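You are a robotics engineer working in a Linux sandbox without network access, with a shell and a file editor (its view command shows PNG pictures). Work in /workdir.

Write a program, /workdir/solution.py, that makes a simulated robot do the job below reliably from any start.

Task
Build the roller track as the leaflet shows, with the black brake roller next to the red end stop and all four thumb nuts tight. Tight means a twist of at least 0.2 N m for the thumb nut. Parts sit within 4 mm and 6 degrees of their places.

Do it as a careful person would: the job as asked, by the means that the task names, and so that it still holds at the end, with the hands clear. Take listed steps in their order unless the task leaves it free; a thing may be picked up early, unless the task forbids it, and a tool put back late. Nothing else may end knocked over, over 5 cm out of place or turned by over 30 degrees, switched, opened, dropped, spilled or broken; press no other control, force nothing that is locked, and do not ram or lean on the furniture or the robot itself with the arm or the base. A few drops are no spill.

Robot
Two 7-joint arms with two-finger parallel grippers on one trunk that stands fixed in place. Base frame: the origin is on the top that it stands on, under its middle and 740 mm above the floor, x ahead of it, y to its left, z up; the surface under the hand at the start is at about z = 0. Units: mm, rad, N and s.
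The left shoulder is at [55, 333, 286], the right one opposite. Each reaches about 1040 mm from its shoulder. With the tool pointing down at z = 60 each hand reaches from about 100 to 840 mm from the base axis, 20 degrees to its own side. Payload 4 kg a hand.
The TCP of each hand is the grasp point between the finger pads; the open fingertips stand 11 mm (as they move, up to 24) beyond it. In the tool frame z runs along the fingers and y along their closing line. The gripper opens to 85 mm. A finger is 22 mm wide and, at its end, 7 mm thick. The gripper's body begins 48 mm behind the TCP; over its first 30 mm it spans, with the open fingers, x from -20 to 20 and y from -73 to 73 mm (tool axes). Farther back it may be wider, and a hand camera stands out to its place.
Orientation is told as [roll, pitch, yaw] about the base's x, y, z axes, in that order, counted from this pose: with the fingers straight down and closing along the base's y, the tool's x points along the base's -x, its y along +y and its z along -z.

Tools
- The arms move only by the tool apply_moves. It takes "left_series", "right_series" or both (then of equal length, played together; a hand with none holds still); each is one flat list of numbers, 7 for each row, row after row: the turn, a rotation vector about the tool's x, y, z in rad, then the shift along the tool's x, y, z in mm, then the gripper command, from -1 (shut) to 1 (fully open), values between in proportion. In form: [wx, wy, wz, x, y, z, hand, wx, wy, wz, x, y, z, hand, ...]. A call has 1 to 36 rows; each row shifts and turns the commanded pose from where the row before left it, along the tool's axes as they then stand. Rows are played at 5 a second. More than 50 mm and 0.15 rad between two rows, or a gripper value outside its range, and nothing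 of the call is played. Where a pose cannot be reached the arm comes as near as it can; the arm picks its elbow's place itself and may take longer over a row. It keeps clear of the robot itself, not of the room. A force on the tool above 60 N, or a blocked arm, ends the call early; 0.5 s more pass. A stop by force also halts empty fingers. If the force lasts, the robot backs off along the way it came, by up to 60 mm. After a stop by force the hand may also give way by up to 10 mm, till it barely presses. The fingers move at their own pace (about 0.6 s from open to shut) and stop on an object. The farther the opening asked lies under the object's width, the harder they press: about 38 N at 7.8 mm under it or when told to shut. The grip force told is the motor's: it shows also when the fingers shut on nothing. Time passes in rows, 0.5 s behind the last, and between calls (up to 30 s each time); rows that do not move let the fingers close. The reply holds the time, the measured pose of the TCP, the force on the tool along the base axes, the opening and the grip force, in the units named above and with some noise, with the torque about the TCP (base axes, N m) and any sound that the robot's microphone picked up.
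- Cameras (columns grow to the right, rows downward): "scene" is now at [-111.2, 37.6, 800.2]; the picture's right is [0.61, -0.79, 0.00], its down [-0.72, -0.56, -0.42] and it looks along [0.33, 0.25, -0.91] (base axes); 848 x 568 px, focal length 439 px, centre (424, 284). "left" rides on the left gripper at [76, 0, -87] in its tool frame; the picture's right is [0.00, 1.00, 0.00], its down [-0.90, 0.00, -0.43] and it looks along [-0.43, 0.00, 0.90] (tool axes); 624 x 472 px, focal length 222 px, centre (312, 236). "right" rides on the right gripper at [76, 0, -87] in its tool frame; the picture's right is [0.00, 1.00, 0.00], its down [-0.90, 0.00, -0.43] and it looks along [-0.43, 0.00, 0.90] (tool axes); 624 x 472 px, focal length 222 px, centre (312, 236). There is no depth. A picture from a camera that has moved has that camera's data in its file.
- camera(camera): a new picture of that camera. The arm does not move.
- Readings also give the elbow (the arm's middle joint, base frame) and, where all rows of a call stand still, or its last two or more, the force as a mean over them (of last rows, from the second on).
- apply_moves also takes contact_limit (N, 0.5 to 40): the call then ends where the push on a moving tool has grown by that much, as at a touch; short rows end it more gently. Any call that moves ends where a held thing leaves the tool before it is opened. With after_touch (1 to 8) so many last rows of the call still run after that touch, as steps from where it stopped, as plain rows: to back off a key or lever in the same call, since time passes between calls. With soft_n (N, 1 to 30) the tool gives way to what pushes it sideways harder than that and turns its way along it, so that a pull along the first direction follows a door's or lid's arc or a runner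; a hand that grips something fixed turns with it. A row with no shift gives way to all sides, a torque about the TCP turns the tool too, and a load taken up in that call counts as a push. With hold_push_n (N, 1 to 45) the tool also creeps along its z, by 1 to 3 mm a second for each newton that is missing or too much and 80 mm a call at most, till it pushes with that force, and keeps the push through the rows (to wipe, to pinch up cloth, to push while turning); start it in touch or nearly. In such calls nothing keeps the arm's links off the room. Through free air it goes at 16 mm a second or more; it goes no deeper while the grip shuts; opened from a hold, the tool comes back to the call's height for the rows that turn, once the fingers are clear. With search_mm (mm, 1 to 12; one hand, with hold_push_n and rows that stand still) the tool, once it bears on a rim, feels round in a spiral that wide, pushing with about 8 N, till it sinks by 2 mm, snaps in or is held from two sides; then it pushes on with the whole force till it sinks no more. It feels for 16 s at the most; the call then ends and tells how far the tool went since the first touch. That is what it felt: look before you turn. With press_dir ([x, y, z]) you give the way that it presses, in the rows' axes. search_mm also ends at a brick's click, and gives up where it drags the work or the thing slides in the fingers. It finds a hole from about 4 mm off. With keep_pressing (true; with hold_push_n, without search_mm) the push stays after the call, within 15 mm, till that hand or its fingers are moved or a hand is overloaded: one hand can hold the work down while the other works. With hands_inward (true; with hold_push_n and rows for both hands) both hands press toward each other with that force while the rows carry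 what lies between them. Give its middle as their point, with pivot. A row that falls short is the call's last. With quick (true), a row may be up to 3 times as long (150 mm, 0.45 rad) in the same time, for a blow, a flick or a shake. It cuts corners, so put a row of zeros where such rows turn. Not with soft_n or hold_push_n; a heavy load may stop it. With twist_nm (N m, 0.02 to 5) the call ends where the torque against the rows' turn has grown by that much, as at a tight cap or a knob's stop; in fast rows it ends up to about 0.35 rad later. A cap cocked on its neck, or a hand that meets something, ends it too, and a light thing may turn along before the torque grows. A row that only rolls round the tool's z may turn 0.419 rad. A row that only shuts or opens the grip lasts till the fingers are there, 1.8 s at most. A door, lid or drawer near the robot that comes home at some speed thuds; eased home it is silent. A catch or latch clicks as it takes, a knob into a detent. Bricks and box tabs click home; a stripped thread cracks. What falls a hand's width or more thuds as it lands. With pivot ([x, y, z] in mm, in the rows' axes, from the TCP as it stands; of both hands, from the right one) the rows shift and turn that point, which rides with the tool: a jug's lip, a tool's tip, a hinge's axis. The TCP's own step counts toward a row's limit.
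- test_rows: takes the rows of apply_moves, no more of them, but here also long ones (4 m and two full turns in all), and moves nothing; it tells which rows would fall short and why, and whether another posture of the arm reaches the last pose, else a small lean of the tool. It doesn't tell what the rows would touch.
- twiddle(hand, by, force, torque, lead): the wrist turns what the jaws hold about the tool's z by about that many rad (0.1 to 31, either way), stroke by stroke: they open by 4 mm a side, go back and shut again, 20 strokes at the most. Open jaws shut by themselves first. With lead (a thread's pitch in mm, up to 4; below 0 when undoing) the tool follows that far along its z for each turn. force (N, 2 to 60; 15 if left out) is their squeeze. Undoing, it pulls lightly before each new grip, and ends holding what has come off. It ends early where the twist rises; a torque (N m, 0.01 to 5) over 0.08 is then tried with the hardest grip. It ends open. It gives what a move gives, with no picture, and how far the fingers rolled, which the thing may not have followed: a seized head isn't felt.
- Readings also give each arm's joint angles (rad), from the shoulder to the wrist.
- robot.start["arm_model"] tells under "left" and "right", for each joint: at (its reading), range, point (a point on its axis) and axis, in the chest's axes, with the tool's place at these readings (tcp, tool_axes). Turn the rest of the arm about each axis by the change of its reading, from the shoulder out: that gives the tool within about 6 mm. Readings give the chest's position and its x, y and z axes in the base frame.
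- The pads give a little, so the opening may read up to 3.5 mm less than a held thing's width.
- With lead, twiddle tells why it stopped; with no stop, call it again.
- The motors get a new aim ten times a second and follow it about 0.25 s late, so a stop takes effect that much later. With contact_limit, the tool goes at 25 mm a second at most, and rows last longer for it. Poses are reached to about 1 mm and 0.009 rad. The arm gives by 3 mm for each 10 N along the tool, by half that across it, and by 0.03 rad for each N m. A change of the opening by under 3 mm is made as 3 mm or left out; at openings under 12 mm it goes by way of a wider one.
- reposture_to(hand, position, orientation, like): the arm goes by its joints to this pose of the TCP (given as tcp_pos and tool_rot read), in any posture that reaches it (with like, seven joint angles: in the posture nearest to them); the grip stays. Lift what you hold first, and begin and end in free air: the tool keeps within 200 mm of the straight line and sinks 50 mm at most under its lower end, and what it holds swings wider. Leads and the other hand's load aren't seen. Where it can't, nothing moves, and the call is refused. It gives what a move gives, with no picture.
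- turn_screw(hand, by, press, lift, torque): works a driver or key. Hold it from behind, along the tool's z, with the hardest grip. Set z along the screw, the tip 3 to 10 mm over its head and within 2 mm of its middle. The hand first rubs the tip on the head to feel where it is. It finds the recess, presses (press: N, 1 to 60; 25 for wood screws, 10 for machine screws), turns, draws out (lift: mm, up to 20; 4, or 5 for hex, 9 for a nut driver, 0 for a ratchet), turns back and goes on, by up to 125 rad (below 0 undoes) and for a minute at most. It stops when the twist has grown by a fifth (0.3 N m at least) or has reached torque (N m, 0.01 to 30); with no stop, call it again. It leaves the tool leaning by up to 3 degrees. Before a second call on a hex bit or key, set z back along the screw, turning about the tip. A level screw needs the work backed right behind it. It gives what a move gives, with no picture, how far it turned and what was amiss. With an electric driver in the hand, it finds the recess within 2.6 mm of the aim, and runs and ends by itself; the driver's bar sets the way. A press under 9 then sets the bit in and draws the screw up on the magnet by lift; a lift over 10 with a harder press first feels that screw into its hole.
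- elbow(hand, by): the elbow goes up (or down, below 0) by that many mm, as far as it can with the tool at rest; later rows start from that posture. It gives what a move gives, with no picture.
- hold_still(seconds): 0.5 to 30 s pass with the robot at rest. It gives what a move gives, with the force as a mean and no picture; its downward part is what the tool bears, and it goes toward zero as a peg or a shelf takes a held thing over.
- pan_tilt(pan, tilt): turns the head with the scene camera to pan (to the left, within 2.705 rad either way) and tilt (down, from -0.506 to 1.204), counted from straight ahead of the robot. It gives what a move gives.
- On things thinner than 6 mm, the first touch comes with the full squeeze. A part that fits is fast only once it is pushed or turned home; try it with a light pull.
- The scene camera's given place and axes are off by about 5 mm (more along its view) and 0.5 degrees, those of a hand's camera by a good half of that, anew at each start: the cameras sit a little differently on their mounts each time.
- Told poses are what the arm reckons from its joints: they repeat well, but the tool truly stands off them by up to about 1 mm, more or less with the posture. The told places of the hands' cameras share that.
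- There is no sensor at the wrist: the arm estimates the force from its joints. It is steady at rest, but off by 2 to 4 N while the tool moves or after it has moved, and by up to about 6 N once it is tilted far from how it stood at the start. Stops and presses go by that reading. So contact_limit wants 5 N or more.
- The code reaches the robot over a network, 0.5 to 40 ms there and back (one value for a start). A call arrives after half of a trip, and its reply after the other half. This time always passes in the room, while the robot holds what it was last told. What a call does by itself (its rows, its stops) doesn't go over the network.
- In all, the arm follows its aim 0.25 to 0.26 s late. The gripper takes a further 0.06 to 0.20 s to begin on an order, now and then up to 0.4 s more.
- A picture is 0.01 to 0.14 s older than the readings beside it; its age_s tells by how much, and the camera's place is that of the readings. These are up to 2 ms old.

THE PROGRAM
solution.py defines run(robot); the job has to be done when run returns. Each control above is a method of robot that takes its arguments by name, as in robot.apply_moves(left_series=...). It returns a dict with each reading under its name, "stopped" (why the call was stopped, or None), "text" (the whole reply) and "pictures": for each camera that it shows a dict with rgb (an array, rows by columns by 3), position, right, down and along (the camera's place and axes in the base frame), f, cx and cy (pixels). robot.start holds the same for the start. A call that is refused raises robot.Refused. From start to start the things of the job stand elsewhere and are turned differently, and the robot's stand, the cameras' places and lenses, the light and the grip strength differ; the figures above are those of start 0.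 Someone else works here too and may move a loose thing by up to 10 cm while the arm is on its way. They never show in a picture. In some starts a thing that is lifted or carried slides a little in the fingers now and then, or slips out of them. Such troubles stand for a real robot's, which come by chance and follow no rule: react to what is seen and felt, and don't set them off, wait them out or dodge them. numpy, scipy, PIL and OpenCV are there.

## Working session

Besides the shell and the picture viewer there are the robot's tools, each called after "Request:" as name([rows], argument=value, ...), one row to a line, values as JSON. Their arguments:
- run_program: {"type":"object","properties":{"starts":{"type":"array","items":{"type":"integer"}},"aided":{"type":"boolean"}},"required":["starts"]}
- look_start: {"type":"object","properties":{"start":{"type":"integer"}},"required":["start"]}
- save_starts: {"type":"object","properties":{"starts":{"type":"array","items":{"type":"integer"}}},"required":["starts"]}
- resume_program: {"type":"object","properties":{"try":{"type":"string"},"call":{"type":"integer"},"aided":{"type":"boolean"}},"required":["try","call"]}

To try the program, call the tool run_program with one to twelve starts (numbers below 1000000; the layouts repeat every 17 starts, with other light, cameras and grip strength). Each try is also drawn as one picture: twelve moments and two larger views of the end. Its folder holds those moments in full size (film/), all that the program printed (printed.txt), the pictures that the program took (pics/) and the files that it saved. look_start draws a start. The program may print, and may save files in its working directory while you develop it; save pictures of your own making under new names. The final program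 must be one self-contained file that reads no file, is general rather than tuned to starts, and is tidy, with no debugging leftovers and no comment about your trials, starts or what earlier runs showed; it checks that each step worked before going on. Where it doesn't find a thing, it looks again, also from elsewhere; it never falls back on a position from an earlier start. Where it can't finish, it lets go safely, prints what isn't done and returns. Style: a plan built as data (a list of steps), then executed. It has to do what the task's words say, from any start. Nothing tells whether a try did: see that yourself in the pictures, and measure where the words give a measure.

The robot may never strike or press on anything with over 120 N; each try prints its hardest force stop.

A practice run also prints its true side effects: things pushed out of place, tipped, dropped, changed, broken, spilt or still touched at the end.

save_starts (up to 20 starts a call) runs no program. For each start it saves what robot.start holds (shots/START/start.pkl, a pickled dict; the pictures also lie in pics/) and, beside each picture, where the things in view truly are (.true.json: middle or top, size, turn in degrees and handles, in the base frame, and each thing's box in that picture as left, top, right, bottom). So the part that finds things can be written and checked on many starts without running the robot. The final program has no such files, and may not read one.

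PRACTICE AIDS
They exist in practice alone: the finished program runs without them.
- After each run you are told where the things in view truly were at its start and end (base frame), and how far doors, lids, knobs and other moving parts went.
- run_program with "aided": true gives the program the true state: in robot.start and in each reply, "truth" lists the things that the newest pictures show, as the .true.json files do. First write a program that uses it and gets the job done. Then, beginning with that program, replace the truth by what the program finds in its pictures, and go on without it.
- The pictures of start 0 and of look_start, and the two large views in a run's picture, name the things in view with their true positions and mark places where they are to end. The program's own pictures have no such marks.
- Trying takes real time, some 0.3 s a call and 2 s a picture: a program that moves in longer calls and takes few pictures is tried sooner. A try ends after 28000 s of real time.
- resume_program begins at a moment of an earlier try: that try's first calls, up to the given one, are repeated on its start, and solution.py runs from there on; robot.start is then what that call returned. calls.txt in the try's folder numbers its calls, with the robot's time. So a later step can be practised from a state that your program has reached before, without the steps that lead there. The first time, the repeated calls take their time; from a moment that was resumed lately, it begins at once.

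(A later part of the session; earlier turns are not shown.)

```bash
cd /workdir && cat src/10_base.py src/15_shapes.py src/20_view.py src/30_search.py
```

```text
"""Build the roller track: rollers, brake roller, end stop, guide rails and thumb nuts.

The frame is found in the pictures and serves to calibrate each hand's camera. Each part is then
measured where it lies, again in the fingers, and once more in its place. Units: mm, rad, N.
"""
from collections import deque
from contextlib import suppress
from dataclasses import dataclass, replace
from functools import cached_property
from itertools import groupby, islice, product

import cv2
import numpy as np
from scipy.sparse.csgraph import dijkstra
from scipy.spatial.transform import Rotation

HANDS = ("left", "right")
UP = np.array([0.0, 0.0, 1.0])
TOOL_DOWN = np.diag([-1.0, 1.0, -1.0])


class Trouble(Exception):
    """A step did not work out."""


# ---------------------------------------------------------------- poses

def turn(vector):
    return cv2.Rodrigues(np.asarray(vector, float))[0]


def turn_vector(matrix):
    return Rotation.from_matrix(matrix).as_rotvec()


def wrap(angle):
    return (angle + np.pi) % (2 * np.pi) - np.pi


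def pose(position, rotation=np.eye(3)):
    matrix = np.eye(4)
    matrix[:3, :3], matrix[:3, 3] = rotation, position
    return matrix


def flat_pose(x, y, z, yaw=0.0):
    return pose([x, y, z], turn(UP * yaw))


def tool_pose(x, y, z, yaw, lean=0.0):
    """Fingers down. The camera's side is opposite to yaw; lean swings it over the fingers."""
    return pose([x, y, z], turn(UP * yaw) @ turn([0, lean, 0]) @ TOOL_DOWN)


def inverse(matrix):
    return pose(-matrix[:3, :3].T @ matrix[:3, 3], matrix[:3, :3].T)


def apply(matrix, points):
    return np.asarray(points, float) @ matrix[:3, :3].T + matrix[:3, 3]


def nudge(step):
    """The pose of a shift and a turn, given as six numbers."""
    return pose(step[:3], turn(step[3:6]))


def raised(matrix, by):
    return pose(UP * by) @ matrix


def heading(matrix):
    """Direction of the pose's x axis in plan."""
    return np.arctan2(matrix[1, 0], matrix[0, 0])


def tool_yaw(matrix):
    return np.arctan2(-matrix[..., 0, 1], matrix[..., 1, 1])


def apart(a, b):
    """Distance of two poses in plan."""
    return np.hypot(*(a[:2, 3] - b[:2, 3]))


def angle_between(a, b):
    return np.linalg.norm(turn_vector(a[:3, :3].T @ b[:3, :3]))


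def ride(poses, points):
    """The points as each of several poses carries them."""
    return points @ np.swapaxes(poses[:, :3, :3], 1, 2) + poses[:, None, :3, 3]


# ---------------------------------------------------------------- the kit (mm)

def box(x0, x1, y0, y1, z0, z1):
    return np.array([[x, y, z] for x in (x0, x1) for y in (y0, y1) for z in (z0, z1)], float)


def rod(radius, start, end, axis):
    """Corners of a cylinder along the x (0) or z (2) axis."""
    angles = np.linspace(0, 2 * np.pi, 32, endpoint=False)
    rim = radius * np.stack([np.cos(angles), np.sin(angles)], 1)
    return np.vstack([np.insert(rim, axis, at, 1) for at in (start, end)])


def grid(xs, ys, zs):
    return np.array([[x, y, z] for x in xs for y in ys for z in zs], float)


# The frame's x runs toward the end stop; its origin is on the table.
BAR_Y, BAR_TOP, BAR_END = 69.0, 40.0, 169.5
SLOTS = (-125.0, -75.0, -25.0, 25.0, 75.0, 115.0)
STUD_X, STUD_TOP = 152.0, 62.0
STUDS = [(x, y) for x in (-STUD_X, STUD_X) for y in (-BAR_Y, BAR_Y)]
TEETH = list(zip([-BAR_END] + [x + 5.2 for x in SLOTS], [x - 5.2 for x in SLOTS] + [BAR_END]))
FRAME_TOPS = [box(x0, x1, y - 10, y + 10, BAR_TOP, BAR_TOP)[::2]
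              for x0, x1 in TEETH for y in (-BAR_Y, BAR_Y)]
FRAME_MODEL = [("metal", FRAME_TOPS, [])]
STUD_MODEL = [("not_yellow", [rod(3.0, 53, STUD_TOP - 0.5, 2)], [])]


@dataclass(frozen=True, eq=False)
class Part:
    """A kind of part. Its origin is its middle, and its x runs along it."""
    name: str
    colour: str
    solids: list         # what shows of it in that colour
    half: tuple          # half length, width and height of its body
    levels: tuple        # heights of its middle where it may lie: first as laid out, then on the frame
    held_width: float
    opening: float       # of the fingers on their way to it
    tip_level: float     # of the fingertips when they hold it
    offsets: tuple = (0,)    # of the grip along it, toward the hand's camera
    symmetry: int = 2        # equal positions in a full turn

    def model(self, eye):
        """(colour, solids, solids that hide them) for a camera at eye, in the part's axes."""
        if self is NUT:
            return [(self.colour, self.solids, []), ("brass", [rod(5.5, 8, 8, 2)], [])]
        if self in (ROLLER, BRAKE) and abs(eye[0]) > self.half[0] + 2:
            face = [rod(14, *[np.copysign(self.half[0], eye[0])] * 2, 0)]
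            return [(self.colour, self.solids, face), ("not_" + self.colour, face, [])]
        return [(self.colour, self.solids, [])]

    @cached_property
    def body(self):
        length, width, height = self.half
        return self.solids + [rod(width, -height, height, 2)] * (self is NUT)

    @cached_property
    def spheres(self):
        """Rows of x, y, z and radius that cover it."""
        length = 0 if self is NUT else max(self.half[0] - 8, 62)
        return np.array([[x, 0, 0, max(self.half[1:])] for x in np.linspace(-length, length, int(length / 12) + 2)])

    @cached_property
    def turns(self):
        return np.array([flat_pose(0, 0, 0, 2 * np.pi * k / self.symmetry) for k in range(self.symmetry)])

    def grip(self, offset, lean):
        """The tool's pose in the part's axes."""
        return (tool_pose(-offset, 0, self.tip_level + 6 + 9 * abs(np.sin(lean)), 0, lean)
                @ flat_pose(0, 0, 6 - finger_tip(self.held_width)))


ROLLER = Part("track roller", "blue", [rod(14, -53, 53, 0)], (53, 14, 14), (20, 32, 48), 28, 33.5, -8)
BRAKE = Part("brake roller", "black", ROLLER.solids, ROLLER.half, ROLLER.levels, 28, 33.5, -8)
STOP = Part("end stop", "red", [box(-55.3, 55.3, -8, 8, -26, 24.7), box(-72, 72, -4, 4, -14, -1.3)],
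            (55, 8, 26), (26, 40, 56), 16, 28, 3)
RAIL = Part("guide rail", "yellow",
            [box(-165.3, 165.3, -10.4, 10.4, -16, -8.2), box(-107.6, 107.6, -5.5, 5.5, -9, 15.5)],
            (165, 10, 16), (16, 56, 72), 12, 24, -4, offsets=(30, 55, 78))
NUT = Part("thumb nut", "nut", [rod(13.3, 8, 8, 2)], (13, 13, 8), (8, 48, 62), 26, 36, -4, symmetry=16)

# The hand camera in the tool's axes, as it is meant to be mounted.
MOUNT = pose([76.2, 0, -86.5], turn([0, -0.4448, 0]) @ turn([0, 0, np.pi / 2]))
WRIST = 309.5    # from the TCP back to the wrist's bend


def finger_tip(width):
    """How far the fingertips stand beyond the TCP."""
    return np.sqrt(57.5 ** 2 - (width / 2 - 5.7) ** 2) - 33


def gripper_solids(width):
    half, tip = width / 2, finger_tip(width)
    solids = [box(-38, 38, -22, 22, -80, -66), box(-30, 30, -38, 38, -80, -64)]
    for side in (-1, 1):
        def link(x, y0, y1, z0, z1):
            return box(-x, x, side * y0, side * y1, z0, z1)
        solids += [link(11.5, half - 0.5, half + 8, tip - 38, tip + 0.5),
                   np.vstack([link(14, half, half + 12, tip - 34, tip - 30),
                              link(14, half, half + 32, tip - 57, tip - 46)]),
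                   np.vstack([link(20, half, half + 14, tip - 46, tip - 39), link(20, 6, 22, -78, -76)]),
                   np.vstack([link(14, half + 10, half + 32, tip - 57, tip - 46), link(14, 25, 69, -88, -66)])]
    return solids


def hand_spheres(width):
    """Rows of x, y, z and radius that cover the gripper, its camera and the wrist."""
    half, tip = width / 2, finger_tip(width)
    rows = [[0, 0, -z, 47] for z in range(100, 320, 40)] + [[80, 0, -97, 28], [48, 0, -112, 30]]
    for side in (-1, 1):
        rows += [[0, side * (half + 4), tip - 9, 12], [0, side * (half + 4), tip - 28, 12],
                 [0, side * (half + 15), tip - 51, 19], [0, side * 46, -76, 23], [45, side * 18, -165, 34]]
    return np.array(rows, float)


# ---------------------------------------------------------------- pictures

def ramp(value, low, high):
    return np.clip((value - low) / (high - low), 0, 1)


class View:
    """A picture with its camera's pose and with colour maps that take the green mat as reference."""

    def __init__(self, picture, tcp=None, width=None, mount=MOUNT):
        """A hand's picture comes with the TCP's position, the opening and the camera's true mount."""
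        axes = Rotation.from_matrix(np.stack([picture[name] for name in ("right", "down", "along")], 1))
        self.camera, self.tool, self.width = pose(picture["position"], axes.as_matrix()), None, width
        if tcp is not None:
            self.tool = pose(tcp, axes.as_matrix() @ MOUNT[:3, :3].T)
            self.camera = self.tool @ mount
        self.focal = picture["f"]
        self.centre = np.array([picture["cx"], picture["cy"]]) - 0.5
        self.rgb = np.asarray(picture["rgb"], np.float32)
        self.shape = self.rgb.shape[:2]
        self.found = {}       # part: where it lies in this picture
        self.outdated = []    # places that a later picture has shown

    def project(self, points, camera=None):
        local = apply(inverse(self.camera if camera is None else camera), points)
        return self.centre + self.focal * local[..., :2] / np.maximum(local[..., 2:], 1e-3)

    def on_level(self, pixels, z):
        plane = (np.asarray(pixels, float) - self.centre) / self.focal
        ray = np.concatenate([plane, np.ones_like(plane[..., :1])], -1) @ self.camera[:3, :3].T
        return self.camera[:3, 3] + ray * (z - self.camera[2, 3]) / np.minimum(ray[..., 2:], -1e-3)

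    @staticmethod
    def sample(image, pixels):
        """Bilinear values at an array (rows, columns, 2) of pixels; zero outside the picture."""
        pixels = np.clip(pixels, -9, 9999).astype(np.float32)
        return cv2.remap(image, pixels[..., 0], pixels[..., 1], cv2.INTER_LINEAR)

    def values(self, image, points):
        return self.sample(image, self.project(points)[None])[0]

    @cached_property
    def smooth(self):
        return cv2.GaussianBlur(self.rgb, (0, 0), 0.7)

    @cached_property
    def tones(self):
        """Logarithmic redness, blueness and brightness; all three are zero on the mat."""
        log = np.log(self.smooth + 4)
        tones = np.stack([log[..., 0] - log[..., 1], log[..., 2] - log[..., 1], log[..., 1]], -1)
        few = tones[::3, ::3].reshape(-1, 3)
        mat = np.array([-0.29, -0.12, 4.7])
        for spread in ([0.13, 0.13, 1.0], [0.06, 0.06, 0.8], [0.05, 0.05, 0.7]):
            near = (np.abs(few - mat) < spread).all(1)
            if near.sum() > 200:
                mat = np.median(few[near], 0)
        return np.moveaxis(tones - mat.astype(np.float32), -1, 0)

    @cached_property
    def free(self):
        """One where the gripper does not hide the scene."""
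        free = np.ones(self.shape, np.float32)
        if self.tool is not None:
            for solid in gripper_solids(self.width):
                hull = cv2.convexHull(self.project(apply(self.tool, solid)).astype(np.float32))
                cv2.fillConvexPoly(free, np.round(hull).astype(np.int32), 0)
        return free

    @cached_property
    def mat(self):
        red, blue, light = self.tones
        return ramp(np.hypot(red, blue), 0.19, 0.11) * ramp(light, -1.6, -1.2)

    @cached_property
    def neutral(self):
        red, blue, _ = self.tones
        return ramp(np.hypot(red - 0.24, blue - 0.16), 0.21, 0.12)

    @cached_property
    def metal(self):
        return self.neutral * ramp(self.tones[2], -0.7, -0.4)

    @cached_property
    def black(self):
        return self.neutral * ramp(self.tones[2], -0.15, -0.5)

    @cached_property
    def yellow(self):
        red, blue, _ = self.tones
        return ramp(blue, -0.2, -0.5) * ramp(red, 0.85, 0.65) * ramp(red, 0.1, 0.25)

    @cached_property
    def red(self):
        return ramp(self.tones[0], 0.6, 0.9)

    @cached_property
    def blue(self):
        return ramp(self.tones[1], 0.33, 0.5) * ramp(self.tones[0], 0.3, 0.15)

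    @cached_property
    def nut(self):
        return self.neutral * ramp(self.tones[2], 0.5, 0.1)

    @cached_property
    def brass(self):
        red, blue, light = self.tones
        return ramp(blue - 0.3 * ramp(light, 0.3, 0.7), 0.02, -0.2) * ramp(red, 0.15, 0.3)

    def colour(self, name):
        return 1 - getattr(self, name[4:]) if name.startswith("not_") else getattr(self, name)


# ---------------------------------------------------------------- coarse search in plan

class Window:
    """A rectangle of the table, cut into cells; rows are x and columns y."""

    def __init__(self, x, y, half_x, half_y, cell=4.0):
        self.cell = cell
        self.xs, self.ys = np.arange(x - half_x, x + half_x, cell), np.arange(y - half_y, y + half_y, cell)
        self.points = grid(self.xs, self.ys, [0]).reshape(len(self.xs), len(self.ys), 3)

    def show(self, view, image, z):
        """The image as seen from above on the level z."""
        return view.sample(image * view.free, view.project(self.points + UP * z))

    def values(self, cells, points):
        index = np.round((points[..., :2] - self.points[0, 0, :2]) / self.cell).astype(int)
        return cells[np.clip(index[..., 0], 0, len(self.xs) - 1), np.clip(index[..., 1], 0, len(self.ys) - 1)]

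    def inside(self, placed, half_x, half_y):
        local = np.abs(apply(inverse(placed), self.points))
        return (local[..., 0] < half_x) & (local[..., 1] < half_y)

    def pale(self, views, z):
        """One where the views show something pale, minus one where they show the mat."""
        seen = sum(self.show(view, np.ones(view.shape, np.float32), z) for view in views)
        return sum(self.show(view, view.metal - view.mat, z) for view in views) / np.maximum(seen, 1)

    def best_places(self, cells, pattern, yaws, count=1, spacing=30.0):
        """Slide and turn a pattern, a list of (points, weight), over a map. Returns (score, pose) pairs."""
        reach = int(max(np.hypot(*points[:, :2].T).max() for points, _ in pattern) / self.cell) + 2
        best = np.full(cells.shape, -9.0, np.float32)
        best_yaw = np.zeros_like(best)
        for yaw in yaws:
            kernel = np.zeros((2 * reach + 1,) * 2, np.float32)
            for points, weight in pattern:
                index = np.round(apply(flat_pose(0, 0, 0, yaw), points)[:, :2] / self.cell).astype(int) + reach
                np.add.at(kernel, tuple(index.T), weight / len(points))
            score = cv2.filter2D(cells, -1, kernel, borderType=cv2.BORDER_CONSTANT)
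            best_yaw[score > best] = yaw
            best = np.maximum(best, score)
        places = []
        for _ in range(count):
            i, j = np.unravel_index(best.argmax(), best.shape)
            places.append((float(best[i, j]), flat_pose(self.xs[i], self.ys[j], 0, float(best_yaw[i, j]))))
            best[self.inside(places[-1][1], *np.broadcast_to(spacing, 2))] = -9
        return places


TABLE = Window(350, 100, 550, 1000)


def search_frame(views):
    along = np.arange(-165, 166, 3)
    bars = grid(along, (-75, -69, -63, 63, 69, 75), [0])
    beside = np.vstack([grid(along, (-96, -90, 90, 96), [0]), grid(along[14:-14], (-44, -38, 38, 44), [0]),
                        grid((-190, -184, 184, 190), np.arange(-78, 79, 3), [0])])
    pattern = [(bars, 0.5), (beside, -0.5)]
    return TABLE.best_places(TABLE.pale(views, BAR_TOP), pattern, np.radians(np.arange(0, 180, 2)))[0]


def search_leaflets(views, window, frame, back, count):
    """The middles of the lower edges of leaflets; their x points into them. back: bearing of the wall."""
    along = np.arange(-205, 206, 4)
    pattern = [(grid((4, 10, 16, 30), along, [0]), 0.4), (grid((-16, -10, -4), along, [0]), -0.4),
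               (grid((4, 10), (-202, -196, -190, 190, 196, 202), [0]), 0.1),
               (grid((0, 6), (-232, -226, -220, 220, 226, 232), [0]), -0.1)]
    pale = window.pale(views, 0) * ~window.inside(frame, 180, 88)
    return window.best_places(pale, pattern, back + np.radians(np.arange(-30, 31, 2)), count, (400, 300))


def search_nuts(view):
    """Likely places of nuts as (score, pose): they show as a brass spot within a grey ring."""
    _, _, stats, centres = cv2.connectedComponentsWithStats((view.brass * view.free > 0.4).astype(np.uint8))
    tops = view.on_level(centres[1:][stats[1:, cv2.CC_STAT_AREA] >= 4], 2 * NUT.half[2])
    grey = view.nut * view.free
    places = [(view.values(grey, top + rod(10.5, 0, 0, 2)).mean(), flat_pose(*top[:2], NUT.half[2])) for top in tops]
    return sorted(places, key=lambda place: -place[0])[:8]


def search_part(view, part, window, allowed):
    """Likely places of a long part as (score, pose), the best first. allowed: the cells where it may lie."""
    level = part.levels[0]
    colour = window.show(view, view.colour(part.colour), level)
    cells = np.where(allowed, colour / np.maximum(colour + window.show(view, view.mat, level), 0.8), 0)
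    length, width, _ = part.half
    along, across = np.arange(-length + 4, length - 3, 2.0), np.linspace(-0.6, 0.6, 5) * width
    ends = np.array([-16, -11, 11, 16]) + np.array([-1, -1, 1, 1]) * max(length, 58)
    pattern = [(grid(along, across, [0]), 1.0), (grid(ends, across, [0]), -0.4),
               (grid(along, (-20, 20) if part in (ROLLER, BRAKE) else (-26, -22, 22, 26), [0]), -0.6)]
    yaws = np.arange(0, np.pi, min(0.1, 6 / length))
    places = window.best_places(cells.astype(np.float32), pattern, yaws, 8, (1.6 * length, width + 10))
    return [(score, raised(place, level)) for score, place in places]
```

```bash
cd /workdir && cat src/40_fit.py src/45_room.py src/50_arm.py
```

```text
# ---------------------------------------------------------------- fitting outlines

def hulls_of(view, solids, placed, camera=None):
    """For each convex solid in front of the camera: its outline's corners in the model and in pixels."""
    to_camera = inverse(view.camera if camera is None else camera) @ placed
    for solid in solids:
        if apply(to_camera, solid)[:, 2].min() > 15:
            pixels = view.project(apply(placed, solid), camera)
            order = cv2.convexHull(pixels.astype(np.float32), returnPoints=False)[:, 0]
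            yield solid[order], pixels[order]


def silhouette(view, things, grow=0):
    """Mask of (solids, pose) pairs."""
    mask = np.zeros(view.shape, np.float32)
    for solids, placed in things:
        for _, pixels in hulls_of(view, solids, placed):
            cv2.fillConvexPoly(mask, np.round(np.clip(pixels, -9999, 9999) * 8).astype(np.int32), 1, shift=3)
    return cv2.dilate(mask, np.ones((2 * grow + 1,) * 2, np.uint8)) if grow else mask


def outline(view, solids, placed, clear, spacing=3.0):
    """Points along the visible outline of a model, with their outward normals in the picture."""
    hulls = list(hulls_of(view, solids, placed))
    points, normals, owners = [np.zeros((0, 3))], [np.zeros((0, 2))], [np.zeros(0, int)]
    for index, (corners, pixels) in enumerate(hulls):
        sides = np.roll(pixels, -1, 0) - pixels
        lengths = np.hypot(*sides.T) + 1e-9
        marks = np.concatenate([[0], np.cumsum(lengths)])
        at = np.arange(spacing / 2, marks[-1], max(spacing, marks[-1] / 600))
        side = np.searchsorted(marks, at) - 1
        share = ((at - marks[side]) / lengths[side])[:, None]
        points.append(corners[side] * (1 - share) + np.roll(corners, -1, 0)[side] * share)
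        normals.append(sides[side, ::-1] * [1, -1] / lengths[side, None])
        owners.append(np.full(len(at), index))
    points, normals, owners = map(np.concatenate, (points, normals, owners))
    if not len(points):
        return points, normals
    at = view.project(apply(placed, points))
    keep = view.sample(clear, at[None])[0] > 0.99
    keep &= (at > 4).all(1) & (at < np.array(view.shape[::-1]) - 5).all(1)
    for index, (_, pixels) in enumerate(hulls):
        sides = np.roll(pixels, -1, 0) - pixels
        outward = sides[:, ::-1] * [1, -1] / (np.hypot(*sides.T)[:, None] + 1e-9)
        covered = ((at + normals) @ outward.T - (pixels * outward).sum(1)).max(1) < 0
        keep &= ~covered | (owners == index)
    return points[keep], normals[keep]


class Edges:
    """Where the outline of a model was met in one picture."""

    def __init__(self, view, solids, placed, colour, reach, hidden=None, alone=True):
        clear = view.free if hidden is None else view.free * (1 - hidden)
        clear = cv2.erode(clear, np.ones((5, 5), np.uint8))
        points, normals = outline(view, solids, placed, clear)
        self.view, self.expected = view, len(points)
        self.points, self.normals, self.targets = points, normals, normals
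        if not len(points):
            return
        steps = np.arange(-reach - 2.5, reach + 2.6, 0.5)
        pixels = view.project(apply(placed, points))
        lines = pixels[:, None] + steps[None, :, None] * normals[:, None]
        tint = view.sample(view.smooth, lines)
        slope = np.linalg.norm(tint[:, 6:-4] - tint[:, 4:-6], axis=2)
        member, shown = view.sample(colour, lines), view.sample(clear, lines)
        inside, outside = member[:, 1:-9], member[:, 9:-1]
        score = np.sqrt(slope) * inside * (1 - outside * (1.0 if alone else 0.6)) * shown[:, 5:-5]
        score *= 1 - 0.4 * (steps[5:-5] / reach) ** 2
        rows, best = np.arange(len(points)), score.argmax(1)
        good = score[rows, best] > 0.9
        last = slope.shape[1] - 2
        for _ in range(2):
            best = np.clip(best, 1, last)
            best = best + np.stack([slope[rows, best + k] for k in (-1, 0, 1)]).argmax(0) - 1
        best = np.clip(best, 1, last)
        left, middle, right = (slope[rows, best + k] for k in (-1, 0, 1))
        fine = np.clip(0.5 * (left - right) / np.minimum(left - 2 * middle + right, -1e-6), -1, 1)
        found = pixels + (steps[5:-5][best] + 0.5 * fine)[:, None] * normals
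        self.points, self.normals, self.targets = points[good], normals[good], found[good]

    def misfit(self, placed, camera=None):
        return ((self.view.project(apply(placed, self.points), camera) - self.targets) * self.normals).sum(1)

    def hits(self, placed, camera=None):
        return int((np.abs(self.misfit(placed, camera)) < 1.0).sum())


def solve(misfit, spread, start, scale, worth=150):
    """Robust least squares for parameters that are expected within spread of zero.

    Neighbouring edge points share their errors, so all together count as worth points at most."""
    x = np.array(start, float) / spread
    for _ in range(5):
        residual = misfit(x * spread)
        slopes = np.stack([misfit((x + 1e-3 * unit) * spread) - residual for unit in np.eye(len(x))], 1) / 1e-3
        weight = worth / max(worth, len(residual)) / (1 + (residual / scale) ** 2) ** 1.5
        x -= np.linalg.solve((slopes.T * weight) @ slopes + np.eye(len(x)), slopes.T @ (weight * residual) + x)
    return x * spread


def fit(view, model, guess, spread, reaches=(8, 5, 3, 2), hidden=()):
    """Refine a pose. spread: six expected errors in the model's axes; hidden: (solids, pose) in the way.

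    Returns the pose, and the share of its visible outline that the picture bears out."""
    spread = np.maximum(spread, 1e-5)
    covered = silhouette(view, hidden, 1)
    step, edges = np.zeros(6), []
    for reach in reaches:
        placed = guess @ nudge(step)
        edges = [Edges(view, solids, placed, view.colour(colour), reach,
                       np.maximum(covered, silhouette(view, [(before, placed)])), colour != "metal")
                 for colour, solids, before in model]
        step = solve(lambda x: np.concatenate([e.misfit(guess @ nudge(x)) for e in edges]), spread, step, reach / 3)
    placed = guess @ nudge(step)
    return placed, sum(e.hits(placed) for e in edges) / (8 + sum(e.expected for e in edges))


def fit_part(view, part, guess, spread, reaches=(8, 5, 3, 2), hidden=()):
    return fit(view, part.model(apply(inverse(guess), view.camera[:3, 3])), guess, spread, reaches, hidden)


def filling(view, part, placed, hidden=()):
    """How much of the part's visible shape has its colour."""
    shape = silhouette(view, [(part.solids, placed)]) * view.free * (1 - silhouette(view, hidden))
    colour = np.maximum(view.nut, view.brass) if part is NUT else view.colour(part.colour)
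    return float((shape * colour).sum() / (shape.sum() + 3))


def stop_end_votes(views, frame):
    """Above zero if the narrow last tooth is at the frame's +x end."""
    votes = 0.0
    for view in views:
        slope = np.hypot(*[np.linalg.norm(np.gradient(view.smooth, axis=k), axis=2) for k in (0, 1)])
        for x, sign in ((109.8, 1), (-130.2, 1), (-109.8, -1), (130.2, -1)):
            for y in (-BAR_Y, BAR_Y):
                points = apply(frame, grid(x + np.arange(-1.5, 1.6, 0.5), y + np.arange(-6, 7, 2), [BAR_TOP]))
                if view.values(view.free, points).min() > 0.9:
                    votes += sign * (np.log(2 + view.values(slope, points).reshape(7, 7).mean(1).max()) - 2)
    return votes


def calibrate(views, frame, doubt):
    """Find the error of a hand camera's mount together with the frame's pose, which is doubt mm off."""
    spread = np.array([4, 4, 7, 0.006, 0.006, 0.006, doubt, doubt, 0.3, 1e-4, 1e-4, doubt / 200]
                      + [0.3, 0.3, 0.3, 7e-4, 7e-4, 7e-4] * len(views))
    start = [view.camera for view in views]
    x, edges = np.zeros(len(spread)), []

    def cameras(x):
        return [camera @ nudge(x[:6]) @ nudge(x[12 + 6 * i:18 + 6 * i]) for i, camera in enumerate(start)]

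    def misfit(x):
        placed = frame @ nudge(x[6:12])
        return np.concatenate([e.misfit(placed, camera) for e, camera in zip(edges, cameras(x))])

    for reach in (10, 8, 5, 3, 2, 2):
        edges = [Edges(view, FRAME_TOPS, frame @ nudge(x[6:12]), view.metal, reach, alone=False) for view in views]
        x = solve(misfit, spread, x, reach / 3, 200 * len(views))
        for view, camera in zip(views, cameras(x)):
            view.camera = camera
    share = (np.abs(misfit(x)) < 1).sum() / max(1, sum(e.expected for e in edges))
    for view, camera in zip(views, start):
        view.camera = camera
    return nudge(x[:6]), frame @ nudge(x[6:12]), share


# ---------------------------------------------------------------- what stands in the way

class Room:
    """Tall things that hands and loads keep clear of, and the cells where the mat is bare."""

    def __init__(self, shoulders):
        self.posts = np.array([[*shoulder[:2], 52.0] for shoulder in shoulders] + [[10.0, 0.0, 55.0]])
        self.leaflets = []
        self.wall = None
        self.bare = np.zeros(TABLE.points.shape[:2], np.float32)

    def note(self, view):
        """Mat that a view shows is bare; right under a hand's camera, what is not mat is taken."""
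        mat = TABLE.show(view, view.mat, 0)
        if view.tool is not None:
            eye = view.camera[:3, 3]
            below = np.linalg.norm(TABLE.points[..., :2] - eye[:2], axis=2) < 0.75 * eye[2]
            self.bare[below & (TABLE.show(view, np.ones(view.shape, np.float32), 0) > 0.99)] = 0
        self.bare = np.maximum(self.bare, mat)

    def find_wall(self, frame):
        """The wall runs along the frame, at the far edge of the mat."""
        back = heading(frame) + np.pi / 2
        if np.cos(back) < 0:
            back = wrap(back + np.pi)
        depth = apply(inverse(flat_pose(0, 0, 0, back)), TABLE.points[self.bare > 0.8])[:, 0]
        self.wall = flat_pose(0, 0, 0, back) @ flat_pose(np.percentile(depth, 99.7), 0, 0)

    def to_wall(self, points):
        return -apply(inverse(self.wall), points)[..., 0]

    def distance(self, points):
        gaps = [self.to_wall(points)]
        gaps += [np.hypot(points[..., 0] - x, points[..., 1] - y) - radius for x, y, radius in self.posts]
        for leaflet in self.leaflets:
            x, y, z = np.moveaxis(apply(inverse(leaflet), points), -1, 0)
            section = np.maximum(0.342 * z + 0.94 * (np.abs(x - 96) - 96), z - 265)
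            beside = np.abs(y) - 210
            gaps.append(np.where((section > 0) & (beside > 0), np.hypot(section, beside), np.maximum(section, beside)))
        return np.min(gaps, 0)

    def clearance(self, tools, spheres):
        """For each tool pose, the least gap between the spheres that ride on it and anything tall."""
        return (self.distance(ride(tools, spheres[:, :3])) - spheres[:, 3]).min(1)

    def is_bare(self, points):
        return TABLE.values(self.bare, points) > 0.4


# ---------------------------------------------------------------- arms

def between(a, b, step=40.0, angle=0.13):
    """Poses along the straight way from a to b, without a."""
    spin = turn_vector(a[:3, :3].T @ b[:3, :3])
    shift = b[:3, 3] - a[:3, 3]
    count = int(max(1, np.ceil(np.linalg.norm(shift) / step), np.ceil(np.linalg.norm(spin) / angle)))
    return [pose(a[:3, 3] + shift * k / count, a[:3, :3] @ turn(spin * k / count)) for k in range(1, count + 1)]


def row_count(a, b):
    """How many rows lead from one polar place to another; see Arm.polar."""
    radius, bearing, z, spin, roll, pitch = np.moveaxis(b - a, -1, 0)
    shift = np.sqrt(radius ** 2 + (bearing * np.maximum(a[..., 0], b[..., 0])) ** 2 + z ** 2)
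    return np.maximum(shift / 45, np.sqrt((bearing + spin) ** 2 + roll ** 2 + pitch ** 2) / 0.135)


def polar_line(a, b, density=1.0):
    return np.linspace(a, b, int(np.ceil(row_count(a, b) * density + 1e-6)) + 1)[1:]


class Arm:
    """One arm: its commanded pose, its readings and its camera."""

    def __init__(self, robot, name, readings):
        self.robot, self.name, self.readings = robot, name, readings
        self.side = 1 if name == "left" else -1
        axis = np.array([*robot.start["arm_model"][name]["point"][0][:2], 0.0])
        self.shoulder = axis + robot.start["chest position"]
        self.aim, self.opening, self.mount = self.tool, 85.0, MOUNT
        self.first_view = View(robot.start["pictures"][name], self.reading("tcp_pos"), self.width)
        self.load = None      # (part, its pose in the tool's axes)
        self.parked = False

    def reading(self, key):
        return self.readings[f"{self.name}_{key}"]

    @property
    def tool(self):
        rotation = Rotation.from_euler("xyz", self.reading("tool_rot")).as_matrix()
        return pose(self.reading("tcp_pos"), rotation @ TOOL_DOWN)

    @property
    def width(self):
        return self.reading("width")

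    @property
    def spheres(self):
        if self.load is None:
            return hand_spheres(self.opening)
        return loaded_spheres(*self.load)

    def holds(self, part):
        return abs(self.width - part.held_width) < 3.5 and self.reading("finger_force") > 8

    def series(self, poses, start, openings=None):
        rows = []
        for goal, opening in zip(poses, openings or [self.opening] * len(poses)):
            step = inverse(start) @ goal
            rows += [*turn_vector(step[:3, :3]), *step[:3, 3], np.clip(opening / 42.5 - 1, -1, 1)]
            start = goal
        return {f"{self.name}_series": [float(value) for value in rows]}

    def play(self, poses, openings=None, **options):
        """Pass through the poses, one a row. Returns why the arm stopped early, if it did."""
        for first in range(0, len(poses), 36):
            rows = slice(first, first + 36)
            series = self.series(poses[rows], self.aim, openings and openings[rows])
            self.readings.update(self.robot.apply_moves(**series, **options))
            self.aim, last = self.tool, poses[rows][-1]
            if self.readings["stopped"]:
                return self.readings["stopped"]
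            if "out of reach" in self.readings["text"]:
                if np.linalg.norm((self.aim - last)[:3, 3]) > 6 or angle_between(self.aim, last) > 0.05:
                    return "out of reach"
            elif "hold_push_n" not in options:
                self.aim = last
        return None

    def follow(self, poses):
        """Move through free air."""
        stopped = self.play(poses)
        if stopped:
            raise Trouble(stopped)

    def line(self, goal, step=30.0):
        self.follow(between(self.aim, goal, step))

    def lower(self, goal):
        """Move gently, until the hand meets something."""
        return self.play(between(self.aim, goal, 5.0), contact_limit=12)

    def grip(self, opening):
        self.opening = opening
        self.play([self.aim])

    def settle(self, goal, near, angle):
        """Come to a pose in free air as exactly as needed; the joints only answer to steps of some size."""
        for _ in range(4):
            if apart(self.tool, goal) < near and angle_between(self.tool, goal) < 2.5 * angle \
                    and abs(wrap(tool_yaw(self.tool) - tool_yaw(goal))) < angle:
                break
            target = self.aim @ inverse(self.tool) @ goal
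            self.follow(between(self.aim, target @ nudge([0, 0, -3, 0.015, 0.015, 0.025])) + [target] * 2)

    def look(self):
        picture = self.robot.camera(camera=self.name)["pictures"][self.name]
        return View(picture, self.reading("tcp_pos"), self.width, self.mount)

    def sees(self, tools, points):
        """For each tool pose, the share of the points that the hand's camera would show."""
        view = self.first_view
        local = ride(np.linalg.inv(tools @ self.mount), points)
        return view.sample(view.free, view.project(local, np.eye(4))).mean(1)

    # Around its shoulder the hand is placed by radius, bearing, height, yaw from the bearing, and two tilts.
    def polar(self, tools):
        x, y = (tools[:, :2, 3] - self.shoulder[:2]).T
        bearing, yaw = np.arctan2(y, x), tool_yaw(tools)
        tilt = turn_vector(Rotation.from_rotvec(np.outer(-yaw, UP)).as_matrix() @ tools[:, :3, :3] @ TOOL_DOWN)
        return np.column_stack([np.hypot(x, y), bearing, tools[:, 2, 3], (yaw - bearing) % (2 * np.pi), tilt[:, :2]])

    def polar_now(self):
        place = self.polar(self.aim[None])[0]
        by_wrist = np.pi - self.side * self.reading("joint angles")[6]
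        place[3] = by_wrist + wrap(place[3] - by_wrist)
        return place

    def from_polar(self, places):
        radius, bearing, z, spin, roll, pitch = np.asarray(places, float).T
        rotation = Rotation.from_rotvec(np.outer(bearing + spin, UP)) \
            * Rotation.from_rotvec(np.column_stack([roll, pitch, 0 * z]))
        tools = np.tile(np.eye(4), (len(z), 1, 1))
        tools[:, :3, :3] = rotation.as_matrix() @ TOOL_DOWN
        tools[:, :2, 3] = self.shoulder[:2] + np.column_stack([np.cos(bearing), np.sin(bearing)]) * radius[:, None]
        tools[:, 2, 3] = z
        return tools

    def leeway(self, tools):
        """How far each pose lies within the arm's range: one or more is comfortable, below zero is out."""
        wrist = tools[:, :3, 3] - WRIST * tools[:, :3, 2] - self.shoulder
        reach, bearing = np.linalg.norm(wrist, axis=1), np.arctan2(wrist[:, 1], wrist[:, 0])
        spin = (tool_yaw(tools) - bearing) % (2 * np.pi)
        return np.min([(reach - 256) / 60, (724 - reach) / 60, (np.hypot(*wrist[:, :2].T) - 160) / 60,
                       (np.pi - 0.2 - np.abs(spin - np.pi)) / 0.6, (2.7 - np.abs(bearing)) / 0.3], 0)

    def can_pass(self, poses):
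        """Ask the robot whether the hand can go through these poses, by way of free air."""
        places = np.vstack([self.polar_now(), self.polar(np.array(poses))])
        way = np.vstack([polar_line(a, b, 0.3) for a, b in zip(places, places[1:])])[:36]
        try:
            return "fall short" not in self.robot.test_rows(**self.series(self.from_polar(way), self.aim))["text"]
        except self.robot.Refused:
            return True


# ---------------------------------------------------------------- ways and grips

def loaded_spheres(part, hold):
    return np.vstack([hand_spheres(part.held_width), np.column_stack([apply(hold, part.spheres[:, :3]), part.spheres[:, 3]])])


def effort(arm, room, tools, spheres):
    """Cost of each pose: zero where it is easy, infinite where it is out of reach or touches something tall."""
    leeway, gap = arm.leeway(tools), room.clearance(tools, spheres)
    cost = ramp(leeway, 1, 0) ** 2 + 2 * ramp(gap, 40, 0) ** 2
    return np.where((leeway > 0) & (gap > 4), cost, np.inf)


def route(arm, room, start, goal):
    """Poses along a short, low way between two polar places that keeps clear of everything tall."""
    ends, spheres = np.array([start, goal]), arm.spheres
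    gaps, leeway = room.clearance(arm.from_polar(ends), spheres), arm.leeway(arm.from_polar(ends)).min()

    def allowed(places):
        tools = arm.from_polar(places)
        needed = np.minimum((gaps + 6 * row_count(places[:, None], ends)).min(1), 30) - 2
        return (room.clearance(tools, spheres) > needed) & (arm.leeway(tools) > min(leeway, 0) - 0.05)

    random = np.random.default_rng(0)
    for count in (0, 80, 400):
        vias = start + random.random((count, 6)) * (goal - start)
        vias += random.normal(size=(count, 6)) * [80, 0.25, 0, 0.6, 0, 0]
        vias[::3, 0] = random.uniform(165, 300, len(vias[::3]))
        vias[:, 2] += random.exponential(count / 4, count) * (random.random(count) < 0.5)
        vias = vias[(np.abs(vias[:, 3] - np.pi) < np.pi) & (vias[:, 2] < 430)]
        nodes = np.vstack([ends, vias[allowed(vias)]]) if count else ends
        costs = row_count(nodes[:, None], nodes) + 1.5 + (nodes[:, None, 2] + nodes[:, 2] - ends[:, 2].sum()).clip(0) / 60
        clear = set()
        for _ in range(4 * count + 1):
            lengths, after = dijkstra(costs, indices=1, return_predecessors=True)
            if np.isinf(lengths[0]):
                break
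            legs = [(0, after[0])]
            while legs[-1][1] != 1:
                legs.append((legs[-1][1], after[legs[-1][1]]))
            for i, j in set(legs) - clear:
                if allowed(polar_line(nodes[i], nodes[j], 2)).all():
                    clear.add((i, j))
                else:
                    costs[i, j] = costs[j, i] = np.inf
            if clear.issuperset(legs):
                return list(arm.from_polar(np.vstack([polar_line(nodes[i], nodes[j]) for i, j in legs])))
    raise Trouble("no clear way for the arm")
```

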